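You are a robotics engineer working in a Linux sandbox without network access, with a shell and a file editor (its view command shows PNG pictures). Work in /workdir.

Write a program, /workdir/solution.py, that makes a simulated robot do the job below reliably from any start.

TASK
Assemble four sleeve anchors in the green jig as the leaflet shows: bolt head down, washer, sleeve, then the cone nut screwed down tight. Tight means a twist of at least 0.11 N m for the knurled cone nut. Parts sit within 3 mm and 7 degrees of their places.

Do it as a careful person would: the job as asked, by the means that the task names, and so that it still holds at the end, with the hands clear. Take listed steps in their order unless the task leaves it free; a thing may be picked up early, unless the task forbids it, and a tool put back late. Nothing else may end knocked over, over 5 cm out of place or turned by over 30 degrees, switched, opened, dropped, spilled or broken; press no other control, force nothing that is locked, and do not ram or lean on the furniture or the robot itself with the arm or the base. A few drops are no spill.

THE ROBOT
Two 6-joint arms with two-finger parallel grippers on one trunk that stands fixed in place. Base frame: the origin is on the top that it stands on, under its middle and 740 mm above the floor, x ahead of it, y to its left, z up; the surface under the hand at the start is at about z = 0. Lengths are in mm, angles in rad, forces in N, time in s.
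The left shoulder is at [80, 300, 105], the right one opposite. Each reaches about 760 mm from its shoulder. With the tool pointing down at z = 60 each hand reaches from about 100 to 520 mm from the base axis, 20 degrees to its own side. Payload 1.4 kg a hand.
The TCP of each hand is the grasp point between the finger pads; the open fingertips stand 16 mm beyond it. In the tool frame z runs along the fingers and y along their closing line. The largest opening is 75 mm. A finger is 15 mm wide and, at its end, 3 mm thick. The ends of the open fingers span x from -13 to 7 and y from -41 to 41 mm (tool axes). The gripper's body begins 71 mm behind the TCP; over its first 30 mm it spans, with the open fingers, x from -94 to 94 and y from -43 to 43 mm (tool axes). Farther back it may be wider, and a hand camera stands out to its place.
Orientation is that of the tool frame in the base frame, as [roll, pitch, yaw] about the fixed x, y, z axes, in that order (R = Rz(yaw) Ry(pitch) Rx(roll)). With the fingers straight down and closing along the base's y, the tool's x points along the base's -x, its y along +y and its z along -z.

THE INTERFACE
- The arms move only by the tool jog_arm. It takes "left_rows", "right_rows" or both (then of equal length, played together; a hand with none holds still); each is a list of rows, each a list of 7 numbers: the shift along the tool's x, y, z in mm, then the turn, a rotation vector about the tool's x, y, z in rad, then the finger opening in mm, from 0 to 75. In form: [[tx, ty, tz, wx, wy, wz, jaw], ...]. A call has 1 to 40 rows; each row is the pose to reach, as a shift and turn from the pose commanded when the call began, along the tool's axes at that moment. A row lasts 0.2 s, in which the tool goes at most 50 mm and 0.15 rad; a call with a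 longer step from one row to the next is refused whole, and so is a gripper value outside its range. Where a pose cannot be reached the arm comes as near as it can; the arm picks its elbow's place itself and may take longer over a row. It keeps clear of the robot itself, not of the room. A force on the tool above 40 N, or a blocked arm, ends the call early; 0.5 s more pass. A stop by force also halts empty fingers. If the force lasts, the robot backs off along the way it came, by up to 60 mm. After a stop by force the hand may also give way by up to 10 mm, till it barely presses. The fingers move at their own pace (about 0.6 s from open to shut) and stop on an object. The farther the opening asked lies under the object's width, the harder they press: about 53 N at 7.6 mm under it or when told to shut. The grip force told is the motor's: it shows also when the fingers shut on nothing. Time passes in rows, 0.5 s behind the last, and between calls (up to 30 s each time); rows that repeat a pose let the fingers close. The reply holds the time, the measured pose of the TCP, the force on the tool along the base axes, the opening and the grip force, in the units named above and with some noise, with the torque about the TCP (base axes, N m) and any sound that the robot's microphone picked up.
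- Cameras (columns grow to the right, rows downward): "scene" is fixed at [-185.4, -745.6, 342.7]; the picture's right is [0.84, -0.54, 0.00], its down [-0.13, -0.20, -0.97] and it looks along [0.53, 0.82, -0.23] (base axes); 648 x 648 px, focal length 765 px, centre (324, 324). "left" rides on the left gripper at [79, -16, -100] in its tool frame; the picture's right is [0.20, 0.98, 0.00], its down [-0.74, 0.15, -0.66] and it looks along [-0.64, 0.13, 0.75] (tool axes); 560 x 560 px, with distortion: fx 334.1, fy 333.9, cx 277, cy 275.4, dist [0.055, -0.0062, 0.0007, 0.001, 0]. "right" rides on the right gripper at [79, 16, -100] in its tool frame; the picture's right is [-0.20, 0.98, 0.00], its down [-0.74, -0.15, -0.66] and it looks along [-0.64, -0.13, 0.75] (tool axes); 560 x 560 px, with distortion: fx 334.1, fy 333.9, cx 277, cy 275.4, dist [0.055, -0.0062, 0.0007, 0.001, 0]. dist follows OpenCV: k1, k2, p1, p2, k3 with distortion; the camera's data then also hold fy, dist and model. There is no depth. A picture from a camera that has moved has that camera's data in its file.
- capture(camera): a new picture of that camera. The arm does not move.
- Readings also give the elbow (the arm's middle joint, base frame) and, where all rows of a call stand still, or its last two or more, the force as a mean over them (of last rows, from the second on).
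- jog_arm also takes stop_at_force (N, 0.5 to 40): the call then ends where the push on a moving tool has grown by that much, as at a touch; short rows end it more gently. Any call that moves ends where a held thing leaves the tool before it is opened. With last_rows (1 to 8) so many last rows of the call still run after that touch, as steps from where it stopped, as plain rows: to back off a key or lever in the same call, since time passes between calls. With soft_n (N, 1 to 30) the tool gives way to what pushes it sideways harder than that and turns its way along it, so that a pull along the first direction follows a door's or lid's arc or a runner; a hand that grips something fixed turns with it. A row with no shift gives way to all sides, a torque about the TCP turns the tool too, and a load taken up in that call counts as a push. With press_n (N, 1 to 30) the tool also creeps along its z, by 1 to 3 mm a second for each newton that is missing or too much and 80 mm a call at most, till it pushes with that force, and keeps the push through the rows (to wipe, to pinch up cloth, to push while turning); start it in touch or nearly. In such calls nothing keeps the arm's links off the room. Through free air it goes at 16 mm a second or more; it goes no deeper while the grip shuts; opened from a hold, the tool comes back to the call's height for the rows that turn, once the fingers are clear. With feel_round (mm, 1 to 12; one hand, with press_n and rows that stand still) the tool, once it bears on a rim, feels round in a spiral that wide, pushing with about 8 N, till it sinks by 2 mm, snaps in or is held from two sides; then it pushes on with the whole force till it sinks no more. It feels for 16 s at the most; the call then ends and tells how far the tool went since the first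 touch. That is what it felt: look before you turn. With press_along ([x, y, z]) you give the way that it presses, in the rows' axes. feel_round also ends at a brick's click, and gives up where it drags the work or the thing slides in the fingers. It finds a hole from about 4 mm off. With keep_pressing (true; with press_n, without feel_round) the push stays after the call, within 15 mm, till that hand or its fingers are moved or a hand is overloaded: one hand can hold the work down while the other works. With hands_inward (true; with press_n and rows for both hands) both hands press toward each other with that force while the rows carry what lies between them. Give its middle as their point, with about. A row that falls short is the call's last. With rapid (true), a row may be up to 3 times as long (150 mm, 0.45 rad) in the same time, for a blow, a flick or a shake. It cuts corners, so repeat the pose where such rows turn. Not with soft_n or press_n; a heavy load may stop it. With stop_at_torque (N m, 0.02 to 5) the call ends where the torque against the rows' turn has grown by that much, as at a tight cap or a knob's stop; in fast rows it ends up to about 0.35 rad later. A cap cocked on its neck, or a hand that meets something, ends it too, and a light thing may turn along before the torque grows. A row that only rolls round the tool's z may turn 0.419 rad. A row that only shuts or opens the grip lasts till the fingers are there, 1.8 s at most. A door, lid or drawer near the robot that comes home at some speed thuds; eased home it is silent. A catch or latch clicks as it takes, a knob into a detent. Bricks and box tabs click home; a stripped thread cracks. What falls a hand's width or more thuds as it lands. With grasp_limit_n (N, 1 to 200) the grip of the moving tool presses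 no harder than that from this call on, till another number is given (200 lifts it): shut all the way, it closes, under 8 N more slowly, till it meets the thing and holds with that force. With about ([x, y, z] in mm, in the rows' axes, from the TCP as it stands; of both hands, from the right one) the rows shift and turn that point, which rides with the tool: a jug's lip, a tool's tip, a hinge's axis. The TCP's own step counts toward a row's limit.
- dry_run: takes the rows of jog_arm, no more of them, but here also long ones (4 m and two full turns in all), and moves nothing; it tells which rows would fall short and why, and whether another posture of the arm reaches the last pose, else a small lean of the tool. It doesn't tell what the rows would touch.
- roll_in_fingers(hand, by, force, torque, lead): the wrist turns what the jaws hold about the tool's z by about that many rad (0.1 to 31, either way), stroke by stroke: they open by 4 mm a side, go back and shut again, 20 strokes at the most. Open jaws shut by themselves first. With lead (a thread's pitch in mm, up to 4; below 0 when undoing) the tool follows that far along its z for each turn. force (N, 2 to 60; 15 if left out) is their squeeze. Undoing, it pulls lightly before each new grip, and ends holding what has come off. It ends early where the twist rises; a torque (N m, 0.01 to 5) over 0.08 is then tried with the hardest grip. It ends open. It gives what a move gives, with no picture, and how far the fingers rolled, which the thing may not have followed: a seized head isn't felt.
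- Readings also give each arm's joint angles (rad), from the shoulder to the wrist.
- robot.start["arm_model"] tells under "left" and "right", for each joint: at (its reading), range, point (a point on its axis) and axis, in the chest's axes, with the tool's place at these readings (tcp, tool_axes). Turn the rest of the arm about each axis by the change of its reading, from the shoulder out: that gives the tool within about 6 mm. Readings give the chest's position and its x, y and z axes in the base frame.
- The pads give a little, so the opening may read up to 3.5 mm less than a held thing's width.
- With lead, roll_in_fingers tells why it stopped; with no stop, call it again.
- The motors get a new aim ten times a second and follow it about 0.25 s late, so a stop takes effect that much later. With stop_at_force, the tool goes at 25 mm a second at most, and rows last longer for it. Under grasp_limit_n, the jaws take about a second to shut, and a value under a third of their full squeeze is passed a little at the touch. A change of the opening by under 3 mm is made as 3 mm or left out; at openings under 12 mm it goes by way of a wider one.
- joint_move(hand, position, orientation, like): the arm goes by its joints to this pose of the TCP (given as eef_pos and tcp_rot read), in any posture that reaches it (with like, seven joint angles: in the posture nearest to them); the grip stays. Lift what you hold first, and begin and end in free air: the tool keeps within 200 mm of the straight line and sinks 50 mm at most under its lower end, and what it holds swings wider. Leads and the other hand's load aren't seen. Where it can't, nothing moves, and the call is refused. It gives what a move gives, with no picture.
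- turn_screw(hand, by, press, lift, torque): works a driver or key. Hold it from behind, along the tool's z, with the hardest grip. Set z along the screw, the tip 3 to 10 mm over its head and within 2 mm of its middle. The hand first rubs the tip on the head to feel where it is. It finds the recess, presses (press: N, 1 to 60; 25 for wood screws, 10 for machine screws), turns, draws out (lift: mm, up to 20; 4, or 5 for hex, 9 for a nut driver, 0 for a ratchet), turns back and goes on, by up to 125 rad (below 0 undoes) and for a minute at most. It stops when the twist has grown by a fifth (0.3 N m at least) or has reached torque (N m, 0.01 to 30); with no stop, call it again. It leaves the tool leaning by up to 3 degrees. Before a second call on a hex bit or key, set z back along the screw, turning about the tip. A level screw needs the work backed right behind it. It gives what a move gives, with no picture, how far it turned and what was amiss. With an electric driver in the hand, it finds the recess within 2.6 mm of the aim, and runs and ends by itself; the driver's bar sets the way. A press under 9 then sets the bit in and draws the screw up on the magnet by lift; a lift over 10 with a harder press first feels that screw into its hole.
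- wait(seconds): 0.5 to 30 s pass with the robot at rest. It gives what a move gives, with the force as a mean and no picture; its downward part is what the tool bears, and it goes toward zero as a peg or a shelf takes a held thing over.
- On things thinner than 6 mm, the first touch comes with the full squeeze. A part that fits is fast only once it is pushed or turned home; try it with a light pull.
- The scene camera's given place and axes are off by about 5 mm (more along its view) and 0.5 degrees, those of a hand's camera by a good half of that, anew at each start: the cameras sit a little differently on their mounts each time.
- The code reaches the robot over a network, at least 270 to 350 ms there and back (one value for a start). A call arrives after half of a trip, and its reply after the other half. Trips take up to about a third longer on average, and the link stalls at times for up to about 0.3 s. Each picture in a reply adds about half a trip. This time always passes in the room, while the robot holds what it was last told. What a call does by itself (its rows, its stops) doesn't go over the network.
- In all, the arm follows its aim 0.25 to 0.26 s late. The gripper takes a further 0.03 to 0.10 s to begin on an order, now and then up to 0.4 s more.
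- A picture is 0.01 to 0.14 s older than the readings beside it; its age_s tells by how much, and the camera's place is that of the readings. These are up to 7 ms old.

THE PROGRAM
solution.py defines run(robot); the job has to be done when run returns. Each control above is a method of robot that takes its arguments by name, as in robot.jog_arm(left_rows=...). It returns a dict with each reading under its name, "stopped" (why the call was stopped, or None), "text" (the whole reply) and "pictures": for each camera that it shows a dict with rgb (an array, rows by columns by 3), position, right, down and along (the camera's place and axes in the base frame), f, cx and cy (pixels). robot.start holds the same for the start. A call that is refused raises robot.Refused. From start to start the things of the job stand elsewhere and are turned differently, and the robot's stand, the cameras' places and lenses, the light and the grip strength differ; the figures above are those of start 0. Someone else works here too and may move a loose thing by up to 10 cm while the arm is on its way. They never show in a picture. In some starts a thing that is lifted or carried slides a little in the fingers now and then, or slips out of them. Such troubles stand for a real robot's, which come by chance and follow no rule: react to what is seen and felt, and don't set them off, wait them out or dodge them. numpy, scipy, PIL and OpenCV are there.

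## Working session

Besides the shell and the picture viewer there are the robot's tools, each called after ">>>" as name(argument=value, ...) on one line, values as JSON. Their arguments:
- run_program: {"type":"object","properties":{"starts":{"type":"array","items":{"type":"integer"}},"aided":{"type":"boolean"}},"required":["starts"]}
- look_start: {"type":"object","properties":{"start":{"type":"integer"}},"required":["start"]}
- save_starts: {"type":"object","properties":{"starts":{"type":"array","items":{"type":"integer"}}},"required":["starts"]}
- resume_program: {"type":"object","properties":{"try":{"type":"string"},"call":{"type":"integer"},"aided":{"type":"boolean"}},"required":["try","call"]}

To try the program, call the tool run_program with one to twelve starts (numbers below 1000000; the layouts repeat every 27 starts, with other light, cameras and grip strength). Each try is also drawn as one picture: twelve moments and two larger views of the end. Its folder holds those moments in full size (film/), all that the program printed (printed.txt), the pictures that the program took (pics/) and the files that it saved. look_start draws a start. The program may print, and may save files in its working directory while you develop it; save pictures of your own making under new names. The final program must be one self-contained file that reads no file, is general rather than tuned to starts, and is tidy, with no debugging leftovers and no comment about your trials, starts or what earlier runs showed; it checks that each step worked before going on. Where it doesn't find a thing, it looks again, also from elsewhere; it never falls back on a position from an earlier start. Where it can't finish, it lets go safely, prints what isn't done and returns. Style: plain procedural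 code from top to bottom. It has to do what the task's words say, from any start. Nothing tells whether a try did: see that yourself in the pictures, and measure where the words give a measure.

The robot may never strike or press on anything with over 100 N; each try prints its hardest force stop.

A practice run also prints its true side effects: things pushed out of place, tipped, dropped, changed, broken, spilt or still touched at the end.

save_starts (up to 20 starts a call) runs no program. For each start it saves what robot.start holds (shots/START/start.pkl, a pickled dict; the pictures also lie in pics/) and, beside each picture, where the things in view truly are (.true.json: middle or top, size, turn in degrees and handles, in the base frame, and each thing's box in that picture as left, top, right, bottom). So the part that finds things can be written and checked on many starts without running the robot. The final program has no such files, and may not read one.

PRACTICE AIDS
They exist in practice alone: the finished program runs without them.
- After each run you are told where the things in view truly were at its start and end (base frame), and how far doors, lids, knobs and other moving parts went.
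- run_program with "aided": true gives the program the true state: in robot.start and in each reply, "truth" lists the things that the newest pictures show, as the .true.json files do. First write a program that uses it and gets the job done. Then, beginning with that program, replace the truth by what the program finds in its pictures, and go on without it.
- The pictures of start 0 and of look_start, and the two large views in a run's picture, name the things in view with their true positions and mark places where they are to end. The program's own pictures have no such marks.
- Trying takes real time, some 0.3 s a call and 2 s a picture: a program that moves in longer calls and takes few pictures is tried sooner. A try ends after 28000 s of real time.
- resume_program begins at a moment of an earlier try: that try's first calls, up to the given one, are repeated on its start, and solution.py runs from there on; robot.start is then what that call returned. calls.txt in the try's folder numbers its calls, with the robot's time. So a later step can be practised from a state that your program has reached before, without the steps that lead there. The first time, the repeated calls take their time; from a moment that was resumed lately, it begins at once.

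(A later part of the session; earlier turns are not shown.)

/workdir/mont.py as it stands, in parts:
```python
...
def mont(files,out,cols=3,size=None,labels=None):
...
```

>>> run_program(starts=[1082,1083,1090,1091,1092,1093,1094,1096,1097,1098])

```text
start 1082: the program ran to its end; ended at 1507 s after 630 calls; force stops 0; side effects: none; picture: runs/021_start1082/film.png
truly, at the start (base frame, mm): anchor jig middle [210.0, 82.0, 14.0], turned 28.0 degrees; hex bolt middle [252.0, 433.0, 52.0], turned -94.0 degrees; broad washer middle [188.0, 438.0, 23.0], turned -94.0 degrees; anchor sleeve middle [234.0, -109.0, 41.0], turned -80.0 degrees; hex bolt middle [248.0, 376.0, 52.0], turned -94.0 degrees; broad washer middle [184.0, 381.0, 23.0], turned -94.0 degrees; anchor sleeve middle [194.0, -206.0, 41.0], turned -169.0 degrees; hex bolt middle [244.0, 320.0, 52.0], turned -94.0 degrees; broad washer middle [180.0, 324.0, 23.0], turned -94.0 degrees; anchor sleeve middle [261.0, -334.0, 9.0], turned 0.0 degrees; hex bolt middle [239.0, 263.0, 52.0], turned -94.0 degrees; anchor sleeve middle [314.0, -158.0, 9.0], turned -90.0 degrees; knurled cone nut middle [194.0, -168.0, 22.0], turned -122.0 degrees; knurled cone nut middle [290.0, -226.0, 10.0], turned -58.0 degrees; knurled cone nut middle [197.0, -270.0, 22.0], turned -177.0 degrees; hex bolt board middle [214.0, 350.0, 14.0], turned -94.0 degrees
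truly, at the end (base frame, mm): anchor jig middle [210.0, 82.0, 14.0], turned 28.0 degrees; hex bolt middle [276.0, 117.0, 60.0], turned -96.0 degrees; broad washer middle [276.0, 117.0, 30.0], turned -77.0 degrees; anchor sleeve middle [144.0, 47.0, 61.0], turned 171.0 degrees; hex bolt middle [232.0, 94.0, 60.0], turned -37.0 degrees; broad washer middle [232.0, 93.0, 30.0], turned -50.0 degrees; anchor sleeve middle [188.0, 70.0, 61.0], turned 72.0 degrees; hex bolt middle [188.0, 70.0, 60.0], turned -96.0 degrees; broad washer middle [187.0, 70.0, 30.0], turned -125.0 degrees; anchor sleeve middle [276.0, 116.0, 61.0], turned -167.0 degrees; broad washer middle [143.0, 47.0, 30.0], turned 156.0 degrees; anchor sleeve middle [231.0, 93.0, 61.0], turned 172.0 degrees; knurled cone nut middle [144.0, 47.0, 100.0], turned 112.0 degrees; knurled cone nut middle [276.0, 117.0, 100.0], turned -6.0 degrees; knurled cone nut middle [188.0, 70.0, 100.0], turned -178.0 degrees; knurled cone nut middle [232.0, 94.0, 100.0], turned -100.0 degrees
anchor 1 is done, tightened to 0.20 N m
anchor 2 is done, tightened to 0.20 N m
anchor 3 is done, tightened to 0.20 N m
anchor 4 is done, tightened to 0.20 N m

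start 1083: the program ran to its end; ended at 1542 s after 637 calls; force stops 0; side effects: none; picture: runs/021_start1083/film.png
truly, at the start (base frame, mm): anchor jig middle [176.0, -1.0, 14.0], turned -172.0 degrees; hex bolt middle [233.0, 406.0, 52.0], turned -75.0 degrees; broad washer middle [171.0, 389.0, 23.0], turned -75.0 degrees; anchor sleeve middle [275.0, -338.0, 9.0], turned -176.0 degrees; hex bolt middle [248.0, 351.0, 52.0], turned -75.0 degrees; anchor sleeve middle [281.0, -246.0, 29.0], turned -20.0 degrees; hex bolt middle [263.0, 295.0, 52.0], turned -75.0 degrees; broad washer middle [201.0, 279.0, 23.0], turned -75.0 degrees; anchor sleeve middle [284.0, -177.0, 29.0], turned 95.0 degrees; hex bolt middle [278.0, 240.0, 52.0], turned -75.0 degrees; broad washer middle [216.0, 224.0, 23.0], turned -75.0 degrees; anchor sleeve middle [114.0, -123.0, 9.0], turned 90.0 degrees; knurled cone nut middle [198.0, -247.0, 22.0], turned -15.0 degrees; knurled cone nut middle [212.0, -319.0, 9.0], turned -5.0 degrees; hex bolt board middle [225.0, 315.0, 14.0], turned -75.0 degrees; sleeve board middle [210.0, -180.0, 15.0], turned -90.0 degrees
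truly, at the end (base frame, mm): anchor jig middle [176.0, -1.0, 14.0], turned -172.0 degrees; broad washer middle [250.0, 10.0, 30.0], turned -96.0 degrees; anchor sleeve middle [250.0, 9.0, 61.0], turned 174.0 degrees; broad washer middle [201.0, 3.0, 30.0], turned 46.0 degrees; anchor sleeve middle [151.0, -5.0, 61.0], turned 44.0 degrees; broad washer middle [151.0, -5.0, 30.0], turned -86.0 degrees; anchor sleeve middle [101.0, -12.0, 61.0], turned 72.0 degrees; hex bolt middle [102.0, -12.0, 60.0], turned -55.0 degrees; broad washer middle [102.0, -12.0, 30.0], turned -134.0 degrees; anchor sleeve middle [201.0, 3.0, 61.0], turned 67.0 degrees; knurled cone nut middle [151.0, -5.0, 100.0], turned -37.0 degrees; knurled cone nut middle [102.0, -12.0, 100.0], turned -52.0 degrees; knurled cone nut middle [201.0, 3.0, 100.0], turned -49.0 degrees; knurled cone nut middle [250.0, 10.0, 100.0], turned 72.0 degrees; hex bolt board middle [225.0, 315.0, 14.0], turned -75.0 degrees; blue cloth middle [85.0, -632.0, 20.0], its own corners [[91.0, -512.0, 1.0], [129.0, -624.0, 3.0], [8.0, -690.0, 1.0], [29.0, -565.0, 1.0]], 29% lying open
trouble: the sleeve is not where it was
anchor 1 is done, tightened to 0.20 N m
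anchor 2 is done, tightened to 0.20 N m
anchor 3 is done, tightened to 0.20 N m
anchor 4 is done, tightened to 0.20 N m

start 1090: the program ran to its end; ended at 1413 s after 585 calls; force stops 0; side effects: none; picture: runs/021_start1090/film.png
truly, at the start (base frame, mm): anchor jig middle [236.0, 163.0, 14.0], turned -172.0 degrees; hex bolt middle [288.0, 584.0, 52.0], turned -97.0 degrees; broad washer middle [224.0, 592.0, 23.0], turned -97.0 degrees; hex bolt middle [281.0, 527.0, 52.0], turned -97.0 degrees; broad washer middle [218.0, 535.0, 23.0], turned -97.0 degrees; anchor sleeve middle [292.0, -1.0, 41.0], turned -90.0 degrees; hex bolt middle [274.0, 471.0, 52.0], turned -97.0 degrees; broad washer middle [211.0, 479.0, 23.0], turned -97.0 degrees; anchor sleeve middle [222.0, -23.0, 41.0], turned 176.0 degrees; hex bolt middle [267.0, 414.0, 52.0], turned -97.0 degrees; broad washer middle [204.0, 422.0, 23.0], turned -97.0 degrees; anchor sleeve middle [270.0, -67.0, 41.0], turned -115.0 degrees; knurled cone nut middle [243.0, 17.0, 22.0], turned -33.0 degrees; knurled cone nut middle [336.0, -40.0, 10.0], turned 48.0 degrees; knurled cone nut middle [274.0, 55.0, 22.0], turned -128.0 degrees; hex bolt board middle [246.0, 503.0, 14.0], turned -97.0 degrees
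truly, at the end (base frame, mm): anchor jig middle [236.0, 163.0, 14.0], turned -172.0 degrees; broad washer middle [311.0, 173.0, 30.0], turned -74.0 degrees; anchor sleeve middle [310.0, 174.0, 61.0], turned 53.0 degrees; hex bolt middle [261.0, 166.0, 60.0], turned -56.0 degrees; broad washer middle [261.0, 167.0, 30.0], turned -158.0 degrees; anchor sleeve middle [212.0, 160.0, 61.0], turned -26.0 degrees; hex bolt middle [211.0, 160.0, 60.0], turned -56.0 degrees; broad washer middle [211.0, 159.0, 30.0], turned -139.0 degrees; anchor sleeve middle [161.0, 153.0, 61.0], turned -163.0 degrees; hex bolt middle [162.0, 153.0, 60.0], turned -57.0 degrees; broad washer middle [162.0, 153.0, 30.0], turned -146.0 degrees; anchor sleeve middle [261.0, 167.0, 61.0], turned -74.0 degrees; knurled cone nut middle [211.0, 160.0, 100.0], turned -129.0 degrees; knurled cone nut middle [261.0, 166.0, 100.0], turned -155.0 degrees; knurled cone nut middle [162.0, 153.0, 100.0], turned 34.0 degrees; knurled cone nut middle [310.0, 173.0, 100.0], turned -12.0 degrees
anchor 1 is done, tightened to 0.20 N m
anchor 2 is done, tightened to 0.20 N m
anchor 3 is done, tightened to 0.20 N m
anchor 4 is done, tightened to 0.20 N m

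start 1091: the program ran to its end; ended at 1604 s after 664 calls; force stops 0; side effects: none; picture: runs/021_start1091/film.png
truly, at the start (base frame, mm): anchor jig middle [192.0, 191.0, 14.0], turned 109.0 degrees; hex bolt middle [284.0, 533.0, 52.0], turned -86.0 degrees; broad washer middle [221.0, 528.0, 23.0], turned -86.0 degrees; anchor sleeve middle [292.0, 6.0, 41.0], turned -90.0 degrees; hex bolt middle [289.0, 476.0, 52.0], turned -86.0 degrees; broad washer middle [225.0, 471.0, 23.0], turned -86.0 degrees; anchor sleeve middle [248.0, -158.0, 41.0], turned 153.0 degrees; hex bolt middle [293.0, 419.0, 52.0], turned -86.0 degrees; broad washer middle [229.0, 415.0, 23.0], turned -86.0 degrees; anchor sleeve middle [255.0, -104.0, 41.0], turned 44.0 degrees; hex bolt middle [297.0, 362.0, 52.0], turned -86.0 degrees; broad washer middle [233.0, 358.0, 23.0], turned -86.0 degrees; knurled cone nut middle [212.0, 8.0, 22.0], turned -63.0 degrees; knurled cone nut middle [339.0, -56.0, 10.0], turned -32.0 degrees; knurled cone nut middle [337.0, -146.0, 9.0], turned -95.0 degrees; knurled cone nut middle [183.0, -36.0, 9.0], turned 94.0 degrees
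truly, at the end (base frame, mm): anchor jig middle [192.0, 191.0, 14.0], turned 109.0 degrees; hex bolt middle [216.0, 120.0, 60.0], turned -76.0 degrees; broad washer middle [216.0, 120.0, 30.0], turned -160.0 degrees; anchor sleeve middle [168.0, 263.0, 61.0], turned -90.0 degrees; hex bolt middle [200.0, 167.0, 60.0], turned -15.0 degrees; broad washer middle [200.0, 167.0, 30.0], turned 136.0 degrees; anchor sleeve middle [199.0, 168.0, 61.0], turned -173.0 degrees; hex bolt middle [184.0, 215.0, 60.0], turned -135.0 degrees; broad washer middle [184.0, 215.0, 30.0], turned 133.0 degrees; anchor sleeve middle [184.0, 215.0, 61.0], turned 36.0 degrees; hex bolt middle [168.0, 262.0, 60.0], turned -135.0 degrees; broad washer middle [169.0, 262.0, 30.0], turned -50.0 degrees; anchor sleeve middle [216.0, 120.0, 61.0], turned 160.0 degrees; knurled cone nut middle [168.0, 262.0, 100.0], turned -162.0 degrees; knurled cone nut middle [184.0, 215.0, 100.0], turned -14.0 degrees; knurled cone nut middle [216.0, 120.0, 100.0], turned -157.0 degrees
trouble: the arm did not get there: there is no clear way
trouble: the nut has left the fingers
anchor 1 is done, tightened to 0.20 N m
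anchor 2 is done, tightened to 0.20 N m
anchor 3 is done, tightened to 0.20 N m
anchor 4 is done, tightened to 0.20 N m

start 1092: the program ran to its end; ended at 1733 s after 695 calls; force stops 0; side effects: none; picture: runs/021_start1092/film.png
truly, at the start (base frame, mm): anchor jig middle [193.0, 25.0, 14.0], turned 177.0 degrees; hex bolt middle [297.0, 369.0, 52.0], turned -86.0 degrees; broad washer middle [233.0, 364.0, 23.0], turned -86.0 degrees; anchor sleeve middle [159.0, -152.0, 9.0], turned -90.0 degrees; hex bolt middle [301.0, 312.0, 52.0], turned -86.0 degrees; broad washer middle [237.0, 307.0, 23.0], turned -86.0 degrees; anchor sleeve middle [227.0, -384.0, 9.0], turned 0.0 degrees; hex bolt middle [305.0, 255.0, 52.0], turned -86.0 degrees; broad washer middle [241.0, 251.0, 23.0], turned -86.0 degrees; anchor sleeve middle [366.0, -267.0, 9.0], turned -90.0 degrees; hex bolt middle [310.0, 199.0, 52.0], turned -86.0 degrees; anchor sleeve middle [338.0, -157.0, 29.0], turned -65.0 degrees; knurled cone nut middle [249.0, -135.0, 22.0], turned -173.0 degrees; knurled cone nut middle [186.0, -218.0, 9.0], turned -90.0 degrees; knurled cone nut middle [336.0, -211.0, 10.0], turned -159.0 degrees; knurled cone nut middle [290.0, -281.0, 22.0], turned -69.0 degrees
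truly, at the end (base frame, mm): anchor jig middle [193.0, 25.0, 14.0], turned 177.0 degrees; hex bolt middle [268.0, 21.0, 60.0], turned -7.0 degrees; broad washer middle [268.0, 20.0, 30.0], turned -98.0 degrees; anchor sleeve middle [268.0, 21.0, 61.0], turned -120.0 degrees; hex bolt middle [218.0, 24.0, 60.0], turned -128.0 degrees; broad washer middle [218.0, 23.0, 30.0], turned -7.0 degrees; anchor sleeve middle [218.0, 23.0, 61.0], turned 168.0 degrees; hex bolt middle [168.0, 26.0, 60.0], turned -128.0 degrees; broad washer middle [169.0, 27.0, 30.0], turned 174.0 degrees; anchor sleeve middle [167.0, 27.0, 61.0], turned -109.0 degrees; broad washer middle [119.0, 30.0, 30.0], turned -135.0 degrees; anchor sleeve middle [118.0, 29.0, 61.0], turned -31.0 degrees; knurled cone nut middle [118.0, 29.0, 100.0], turned 39.0 degrees; knurled cone nut middle [268.0, 21.0, 100.0], turned -129.0 degrees; knurled cone nut middle [168.0, 26.0, 100.0], turned -175.0 degrees; knurled cone nut middle [218.0, 24.0, 100.0], turned 68.0 degrees
trouble: the nut is not where it was
anchor 1 is done, tightened to 0.20 N m
anchor 2 is done, tightened to 0.20 N m
anchor 3 is done, tightened to 0.20 N m
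anchor 4 is done, tightened to 0.20 N m

start 1093: the program ran to its end; ended at 1328 s after 540 calls; force stops 0; side effects: none; picture: runs/021_start1093/film.png
truly, at the start (base frame, mm): anchor jig middle [258.0, 102.0, 14.0], turned 145.0 degrees; hex bolt middle [327.0, 493.0, 52.0], turned -92.0 degrees; broad washer middle [263.0, 496.0, 23.0], turned -92.0 degrees; anchor sleeve middle [210.0, -111.0, 41.0], turned -52.0 degrees; hex bolt middle [325.0, 436.0, 52.0], turned -92.0 degrees; broad washer middle [261.0, 439.0, 23.0], turned -92.0 degrees; anchor sleeve middle [205.0, -43.0, 41.0], turned 97.0 degrees; hex bolt middle [322.0, 379.0, 52.0], turned -92.0 degrees; broad washer middle [258.0, 382.0, 23.0], turned -92.0 degrees; anchor sleeve middle [294.0, -70.0, 41.0], turned 42.0 degrees; hex bolt middle [320.0, 322.0, 52.0], turned -92.0 degrees; broad washer middle [256.0, 325.0, 23.0], turned -92.0 degrees; anchor sleeve middle [265.0, -246.0, 41.0], turned 9.0 degrees; knurled cone nut middle [338.0, -77.0, 10.0], turned -37.0 degrees; knurled cone nut middle [259.0, -112.0, 22.0], turned 21.0 degrees; anchor leaflet middle [508.0, 158.0, 133.0], turned -95.0 degrees
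truly, at the end (base frame, mm): anchor jig middle [258.0, 102.0, 14.0], turned 145.0 degrees; hex bolt middle [319.0, 59.0, 60.0], turned -159.0 degrees; broad washer middle [319.0, 59.0, 30.0], turned -120.0 degrees; anchor sleeve middle [278.0, 88.0, 61.0], turned 13.0 degrees; hex bolt middle [278.0, 88.0, 60.0], turned -38.0 degrees; broad washer middle [279.0, 88.0, 30.0], turned -145.0 degrees; anchor sleeve middle [197.0, 145.0, 61.0], turned 59.0 degrees; hex bolt middle [238.0, 116.0, 60.0], turned -98.0 degrees; broad washer middle [238.0, 117.0, 30.0], turned -147.0 degrees; anchor sleeve middle [237.0, 117.0, 61.0], turned 16.0 degrees; hex bolt middle [197.0, 145.0, 60.0], turned -97.0 degrees; broad washer middle [197.0, 145.0, 30.0], turned 41.0 degrees; anchor sleeve middle [319.0, 59.0, 61.0], turned -11.0 degrees; knurled cone nut middle [238.0, 116.0, 100.0], turned -152.0 degrees; knurled cone nut middle [319.0, 59.0, 100.0], turned -65.0 degrees; knurled cone nut middle [197.0, 145.0, 100.0], turned -67.0 degrees
anchor 1 is done, tightened to 0.20 N m
anchor 2 is done, tightened to 0.20 N m
anchor 3 is done, tightened to 0.20 N m
anchor 4 is done, tightened to 0.20 N m

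start 1094: the program ran to its end; ended at 1379 s after 556 calls; force stops 0; side effects: none; picture: runs/021_start1094/film.png
truly, at the start (base frame, mm): anchor jig middle [229.0, 133.0, 14.0], turned 88.0 degrees; hex bolt middle [296.0, 469.0, 52.0], turned -98.0 degrees; broad washer middle [233.0, 478.0, 23.0], turned -98.0 degrees; anchor sleeve middle [337.0, -90.0, 29.0], turned 125.0 degrees; hex bolt middle [288.0, 413.0, 52.0], turned -98.0 degrees; broad washer middle [225.0, 422.0, 23.0], turned -98.0 degrees; anchor sleeve middle [314.0, -133.0, 41.0], turned 104.0 degrees; hex bolt middle [280.0, 356.0, 52.0], turned -98.0 degrees; broad washer middle [217.0, 366.0, 23.0], turned -98.0 degrees; anchor sleeve middle [275.0, -35.0, 41.0], turned 66.0 degrees; hex bolt middle [272.0, 300.0, 52.0], turned -98.0 degrees; broad washer middle [208.0, 309.0, 23.0], turned -98.0 degrees; anchor sleeve middle [273.0, -195.0, 41.0], turned 77.0 degrees; knurled cone nut middle [275.0, -98.0, 22.0], turned 147.0 degrees; knurled cone nut middle [256.0, -235.0, 22.0], turned 150.0 degrees; knurled cone nut middle [235.0, -68.0, 22.0], turned 105.0 degrees
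truly, at the end (base frame, mm): anchor jig middle [229.0, 133.0, 14.0], turned 88.0 degrees; hex bolt middle [227.0, 58.0, 60.0], turned -36.0 degrees; broad washer middle [227.0, 58.0, 30.0], turned 169.0 degrees; anchor sleeve middle [229.0, 158.0, 61.0], turned 88.0 degrees; hex bolt middle [228.0, 108.0, 60.0], turned -36.0 degrees; broad washer middle [228.0, 108.0, 30.0], turned 134.0 degrees; anchor sleeve middle [229.0, 108.0, 61.0], turned -168.0 degrees; hex bolt middle [230.0, 158.0, 60.0], turned -95.0 degrees; broad washer middle [230.0, 158.0, 30.0], turned 121.0 degrees; anchor sleeve middle [232.0, 209.0, 61.0], turned 81.0 degrees; hex bolt middle [231.0, 208.0, 60.0], turned -95.0 degrees; broad washer middle [231.0, 208.0, 30.0], turned -105.0 degrees; anchor sleeve middle [227.0, 57.0, 61.0], turned 145.0 degrees; knurled cone nut middle [230.0, 158.0, 100.0], turned 79.0 degrees; knurled cone nut middle [228.0, 108.0, 100.0], turned 49.0 degrees; knurled cone nut middle [231.0, 208.0, 100.0], turned 22.0 degrees
trouble: the washer has left the fingers
anchor 1 is done, tightened to 0.20 N m
anchor 2 is done, tightened to 0.20 N m
anchor 3 is done, tightened to 0.20 N m
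anchor 4 is done, tightened to 0.20 N m

start 1096: the program ran to its end; ended at 1604 s after 622 calls; force stops 0; side effects: none; picture: runs/021_start1096/film.png
truly, at the start (base frame, mm): anchor jig middle [201.0, 158.0, 14.0], turned -155.0 degrees; hex bolt middle [309.0, 490.0, 52.0], turned -103.0 degrees; broad washer middle [246.0, 505.0, 23.0], turned -103.0 degrees; anchor sleeve middle [164.0, -52.0, 9.0], turned 86.0 degrees; hex bolt middle [295.0, 434.0, 52.0], turned -103.0 degrees; broad washer middle [233.0, 449.0, 23.0], turned -103.0 degrees; anchor sleeve middle [227.0, -173.0, 41.0], turned -87.0 degrees; hex bolt middle [282.0, 379.0, 52.0], turned -103.0 degrees; broad washer middle [220.0, 394.0, 23.0], turned -103.0 degrees; anchor sleeve middle [331.0, -60.0, 29.0], turned 107.0 degrees; hex bolt middle [269.0, 323.0, 52.0], turned -103.0 degrees; broad washer middle [207.0, 338.0, 23.0], turned -103.0 degrees; anchor sleeve middle [299.0, -293.0, 9.0], turned -178.0 degrees; knurled cone nut middle [256.0, -62.0, 22.0], turned 102.0 degrees; knurled cone nut middle [307.0, -162.0, 22.0], turned -159.0 degrees; knurled cone nut middle [259.0, -151.0, 22.0], turned -94.0 degrees
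truly, at the end (base frame, mm): anchor jig middle [201.0, 158.0, 14.0], turned -155.0 degrees; hex bolt middle [269.0, 190.0, 60.0], turned -159.0 degrees; broad washer middle [269.0, 189.0, 30.0], turned -111.0 degrees; anchor sleeve middle [268.0, 190.0, 61.0], turned 22.0 degrees; hex bolt middle [224.0, 169.0, 60.0], turned -159.0 degrees; broad washer middle [223.0, 169.0, 30.0], turned -67.0 degrees; anchor sleeve middle [178.0, 147.0, 61.0], turned -28.0 degrees; hex bolt middle [178.0, 147.0, 60.0], turned -39.0 degrees; broad washer middle [179.0, 148.0, 30.0], turned -67.0 degrees; anchor sleeve middle [133.0, 127.0, 61.0], turned 167.0 degrees; broad washer middle [133.0, 126.0, 30.0], turned -121.0 degrees; anchor sleeve middle [224.0, 169.0, 61.0], turned 77.0 degrees; knurled cone nut middle [133.0, 126.0, 100.0], turned -95.0 degrees; knurled cone nut middle [224.0, 169.0, 100.0], turned 172.0 degrees; knurled cone nut middle [178.0, 147.0, 100.0], turned 156.0 degrees; knurled cone nut middle [269.0, 190.0, 100.0], turned 57.0 degrees
trouble: the sleeve does not go in
trouble: the sleeve has left the fingers
anchor 1 is done, tightened to 0.20 N m
anchor 2 is done, tightened to 0.20 N m
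anchor 3 is done, tightened to 0.20 N m
anchor 4 is done, tightened to 0.20 N m

start 1097: the program ran to its end; ended at 1549 s after 636 calls; force stops 0; side effects: none; picture: runs/021_start1097/film.png
truly, at the start (base frame, mm): anchor jig middle [214.0, 136.0, 14.0], turned -49.0 degrees; hex bolt middle [279.0, 466.0, 52.0], turned -93.0 degrees; broad washer middle [215.0, 469.0, 23.0], turned -93.0 degrees; anchor sleeve middle [271.0, -254.0, 29.0], turned 83.0 degrees; hex bolt middle [277.0, 409.0, 52.0], turned -93.0 degrees; broad washer middle [213.0, 412.0, 23.0], turned -93.0 degrees; anchor sleeve middle [316.0, -58.0, 41.0], turned -80.0 degrees; hex bolt middle [274.0, 352.0, 52.0], turned -93.0 degrees; broad washer middle [210.0, 355.0, 23.0], turned -93.0 degrees; anchor sleeve middle [335.0, -104.0, 29.0], turned -86.0 degrees; hex bolt middle [272.0, 295.0, 52.0], turned -93.0 degrees; broad washer middle [208.0, 298.0, 23.0], turned -93.0 degrees; anchor sleeve middle [272.0, -84.0, 41.0], turned 76.0 degrees; knurled cone nut middle [250.0, -148.0, 22.0], turned -142.0 degrees; knurled cone nut middle [181.0, -93.0, 9.0], turned -86.0 degrees; knurled cone nut middle [337.0, -207.0, 10.0], turned -133.0 degrees
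truly, at the end (base frame, mm): anchor jig middle [214.0, 136.0, 14.0], turned -49.0 degrees; hex bolt middle [263.0, 79.0, 60.0], turned -113.0 degrees; broad washer middle [263.0, 79.0, 30.0], turned -146.0 degrees; anchor sleeve middle [263.0, 80.0, 61.0], turned 24.0 degrees; hex bolt middle [230.0, 117.0, 60.0], turned -173.0 degrees; broad washer middle [230.0, 117.0, 30.0], turned -61.0 degrees; anchor sleeve middle [165.0, 193.0, 61.0], turned -52.0 degrees; hex bolt middle [198.0, 155.0, 60.0], turned -114.0 degrees; broad washer middle [198.0, 154.0, 30.0], turned 136.0 degrees; anchor sleeve middle [230.0, 117.0, 61.0], turned -85.0 degrees; hex bolt middle [165.0, 193.0, 60.0], turned -174.0 degrees; broad washer middle [165.0, 193.0, 30.0], turned 20.0 degrees; anchor sleeve middle [198.0, 155.0, 61.0], turned 31.0 degrees; knurled cone nut middle [165.0, 193.0, 100.0], turned 125.0 degrees; knurled cone nut middle [230.0, 117.0, 100.0], turned 32.0 degrees; knurled cone nut middle [263.0, 79.0, 100.0], turned 57.0 degrees
trouble: the nut does not show well in the fingers
trouble: the nut does not show well in the fingers
trouble: the nut has left the fingers
trouble: the nut points the other way
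anchor 1 is done, tightened to 0.20 N m
anchor 2 is done, tightened to 0.20 N m
anchor 3 is done, tightened to 0.20 N m
anchor 4 is done, tightened to 0.20 N m

start 1098: the program ran to its end; ended at 1410 s after 563 calls; force stops 0; side effects: none; picture: runs/021_start1098/film.png
truly, at the start (base frame, mm): anchor jig middle [194.0, 117.0, 14.0], turned -114.0 degrees; hex bolt middle [265.0, 472.0, 52.0], turned -93.0 degrees; broad washer middle [201.0, 475.0, 23.0], turned -93.0 degrees; anchor sleeve middle [318.0, -76.0, 41.0], turned 65.0 degrees; hex bolt middle [262.0, 415.0, 52.0], turned -93.0 degrees; broad washer middle [198.0, 418.0, 23.0], turned -93.0 degrees; anchor sleeve middle [262.0, -181.0, 41.0], turned 169.0 degrees; anchor sleeve middle [340.0, -202.0, 29.0], turned 76.0 degrees; hex bolt middle [256.0, 301.0, 52.0], turned -93.0 degrees; broad washer middle [192.0, 305.0, 23.0], turned -93.0 degrees; anchor sleeve middle [203.0, -113.0, 41.0], turned -48.0 degrees; knurled cone nut middle [228.0, -44.0, 22.0], turned -90.0 degrees; knurled cone nut middle [249.0, -94.0, 22.0], turned 154.0 degrees; knurled cone nut middle [316.0, -113.0, 22.0], turned 117.0 degrees; knurled cone nut middle [281.0, -258.0, 9.0], turned -3.0 degrees; anchor leaflet middle [495.0, 131.0, 133.0], turned -102.0 degrees
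truly, at the end (base frame, mm): anchor jig middle [194.0, 117.0, 14.0], turned -114.0 degrees; hex bolt middle [224.0, 186.0, 60.0], turned -177.0 degrees; broad washer middle [224.0, 186.0, 30.0], turned -158.0 degrees; anchor sleeve middle [184.0, 93.0, 61.0], turned 77.0 degrees; hex bolt middle [204.0, 140.0, 60.0], turned -56.0 degrees; broad washer middle [205.0, 140.0, 30.0], turned -113.0 degrees; anchor sleeve middle [205.0, 140.0, 61.0], turned -136.0 degrees; hex bolt middle [184.0, 94.0, 60.0], turned -118.0 degrees; broad washer middle [184.0, 93.0, 30.0], turned 83.0 degrees; anchor sleeve middle [224.0, 185.0, 61.0], turned 107.0 degrees; hex bolt middle [164.0, 49.0, 60.0], turned -117.0 degrees; broad washer middle [164.0, 49.0, 30.0], turned 170.0 degrees; anchor sleeve middle [165.0, 49.0, 61.0], turned 21.0 degrees; knurled cone nut middle [164.0, 49.0, 100.0], turned 170.0 degrees; knurled cone nut middle [184.0, 94.0, 100.0], turned 66.0 degrees; knurled cone nut middle [204.0, 140.0, 100.0], turned 89.0 degrees
anchor 1 is done, tightened to 0.20 N m
anchor 2 is done, tightened to 0.20 N m
anchor 3 is done, tightened to 0.20 N m
anchor 4 is done, tightened to 0.20 N m
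```

```bash
cd /workdir; cmp solution.py final.py && echo same; ls runs/021_start1091/film; ls runs/021_start1091/pics | tail -3; python -c "
import cv2
print(cv2.imread('runs/021_start1091/film.png').shape)
import glob
for f in sorted(glob.glob('runs/021_start1091/film/*.png'))[-3:]: print(f,cv2.imread(f).shape)"; cat mont.py
```

```text
same
00_0s.png
01_46s.png
02_110s.png
03_179s.png
04_251s.png
05_390s.png
06_537s.png
07_784s.png
08_919s.png
09_1141s.png
10_1342s.png
11_1604s.png
723_left.png
725_left.json
725_left.png
(1000, 1280, 3)
runs/021_start1091/film/09_1141s.png (400, 640, 3)
runs/021_start1091/film/10_1342s.png (400, 640, 3)
runs/021_start1091/film/11_1604s.png (400, 640, 3)
import sys,cv2,numpy as np
def mont(files,out,cols=3,size=None,labels=None):
    ims=[]
    for i,f in enumerate(files):
        im=cv2.imread(f) if isinstance(f,str) else f
        if size: im=cv2.resize(im,(size,int(size*im.shape[0]/im.shape[1])),interpolation=cv2.INTER_AREA if size<im.shape[1] else cv2.INTER_CUBIC)
        im=im.copy()
        lab=labels[i] if labels else (f.split('/')[-1] if isinstance(f,str) else '')
        cv2.putText(im,lab,(4,14),0,0.45,(0,0,255),1)
        ims.append(im)
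    h=max(i.shape[0] for i in ims);w=max(i.shape[1] for i in ims)
    rows=(len(ims)+cols-1)//cols
    M=np.zeros((rows*h,cols*w,3),np.uint8)
    for k,im in enumerate(ims): M[k//cols*h:k//cols*h+im.shape[0],k%cols*w:k%cols*w+im.shape[1]]=im
    cv2.imwrite(out,M)
if __name__=='__main__':
    mont(sys.argv[4:],sys.argv[1],int(sys.argv[2]),int(sys.argv[3]) or None)
```

View /workdir/runs/021_start1091/film.png

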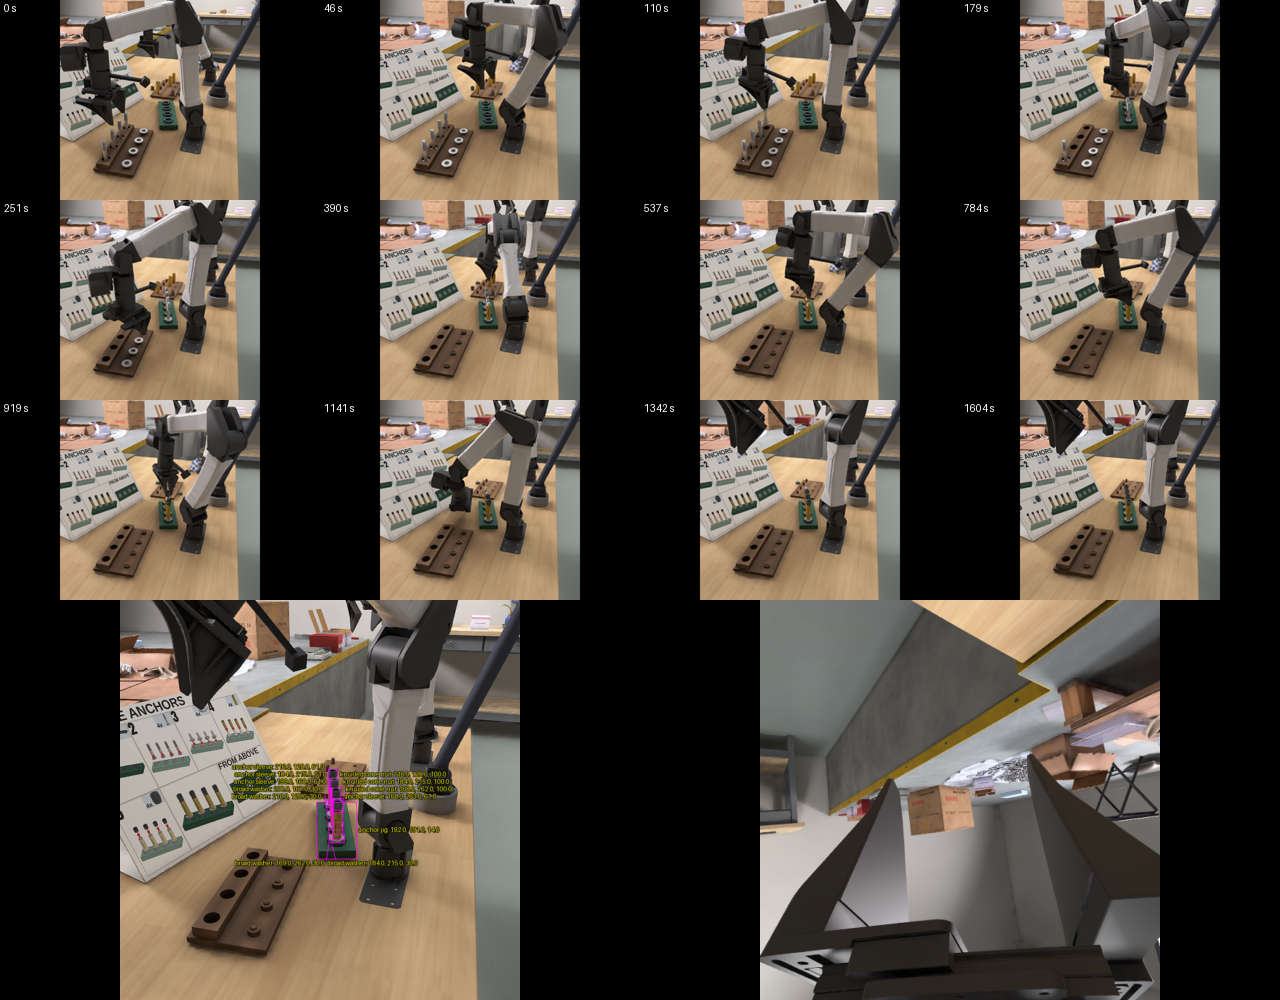

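```bash
cd /workdir; python - <<'E'
import glob,cv2,os,re
from mont import mont
ims=[];labs=[]
for s in (1091,1093,1094,1097,1098):
    fs=sorted(glob.glob(f'runs/021_start{s}/pics/*.png'),key=lambda f:int(os.path.basename(f).split('_')[0]))
    for f in fs[-2:]:
        ims.append(cv2.resize(cv2.imread(f)[:260,110:450],None,fx=1.4,fy=1.4,interpolation=cv2.INTER_CUBIC));labs.append(f'{s} {os.path.basename(f)}')
mont(ims,'v/a.png',4,None,labs)
E
```

```text
(no output)
```

View /workdir/v/a.png

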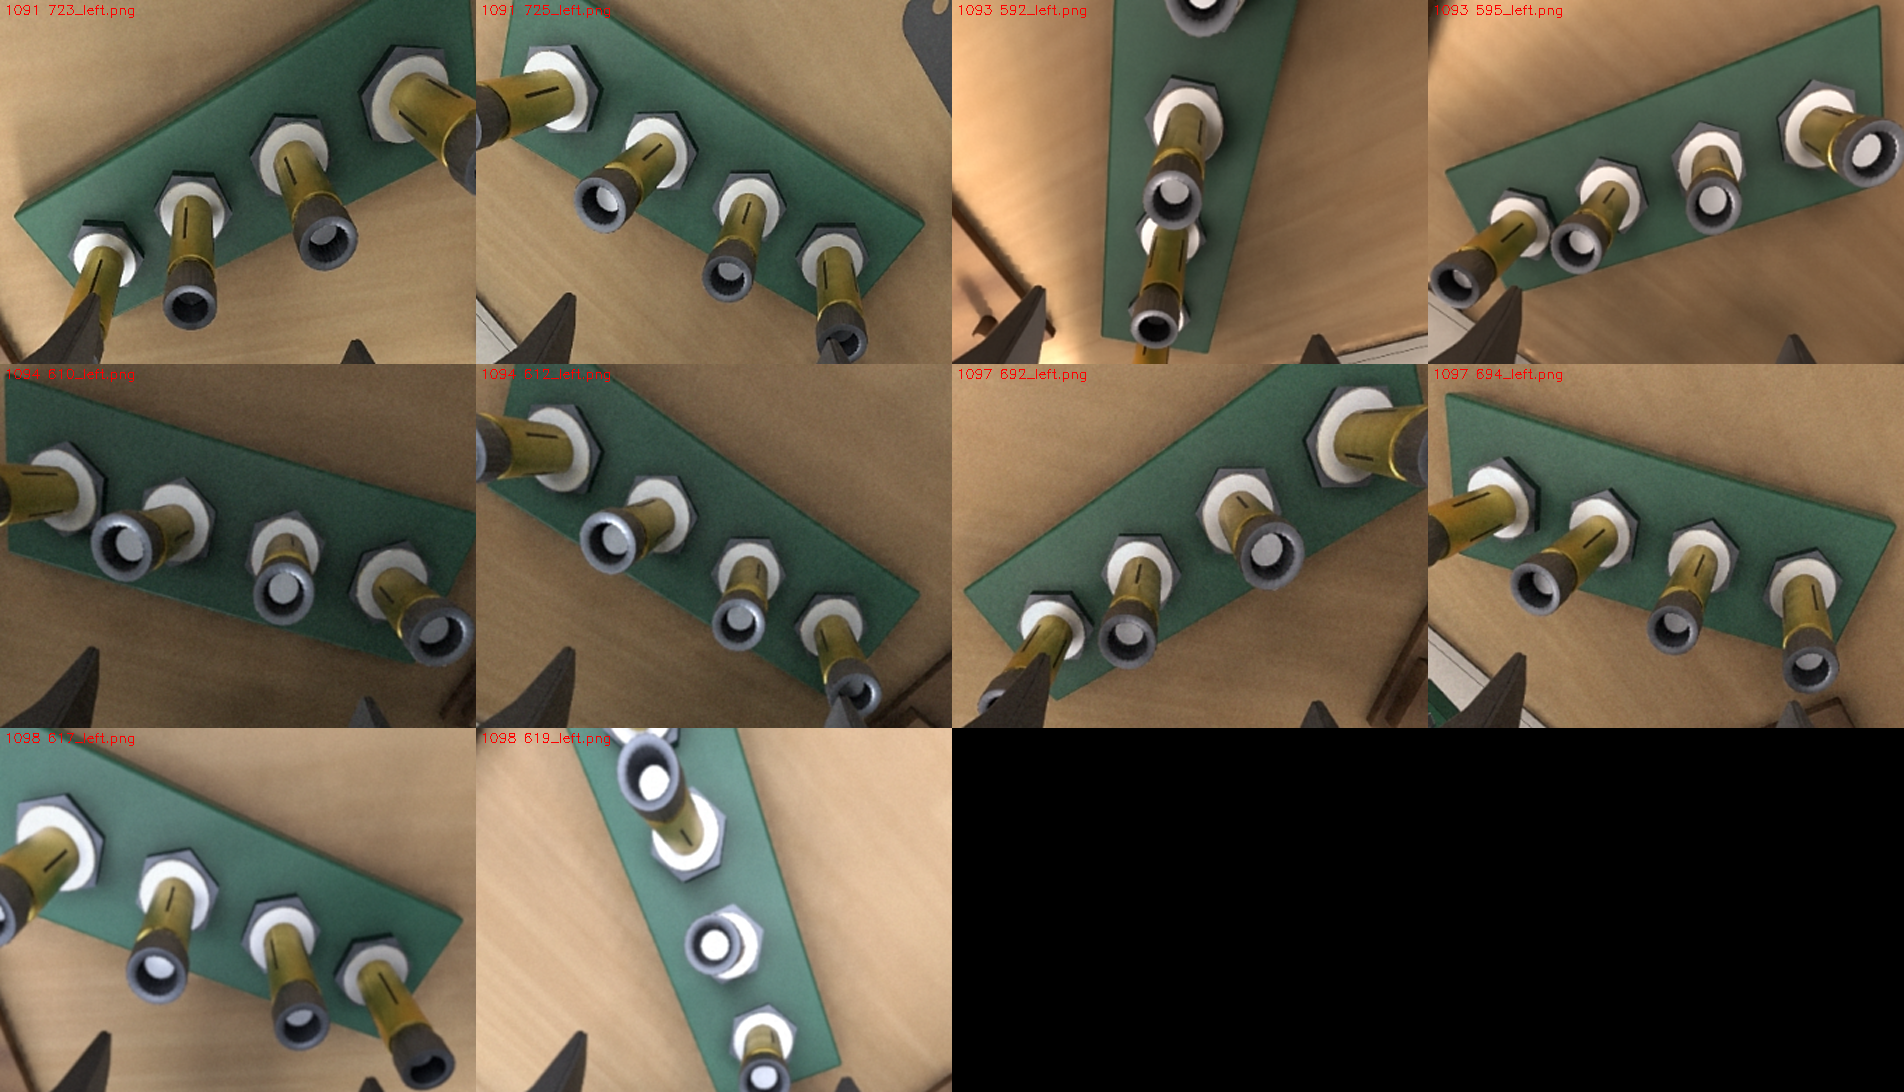

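```bash
cd /workdir; head -c 600 runs/021_start1091/calls.txt; echo; grep -c "" runs/021_start1091/calls.txt; grep -i "torque" runs/021_start1091/calls.txt | cut -c1-260 | tail -5; grep -il "crack\|thud" runs/021*/calls.txt runs/021*/printed.txt
```

```text
1 3.5 s jog_arm
2 5.6 s jog_arm
3 6.0 s capture
4 11.7 s jog_arm
5 12.1 s capture
6 19.3 s jog_arm
7 19.6 s capture
8 24.4 s jog_arm
9 24.7 s capture
10 29.4 s jog_arm
11 29.8 s capture
12 35.3 s jog_arm
13 35.6 s capture
14 40.9 s jog_arm
15 41.3 s capture
16 46.5 s jog_arm
17 46.8 s capture
18 52.0 s jog_arm
19 56.2 s jog_arm
20 56.5 s capture
21 64.5 s jog_arm
22 64.8 s capture
23 68.4 s jog_arm
24 68.8 s capture
25 73.4 s jog_arm
26 73.7 s capture
27 98.3 s jog_arm
28 101.7 s jog_arm
29 102.0 s capture
30 104.6 s jog_arm
31 106.3 s jog_arm
32 108.1 s jog_arm
33 110.2 s jog_arm
34 110.5 s c
664
```

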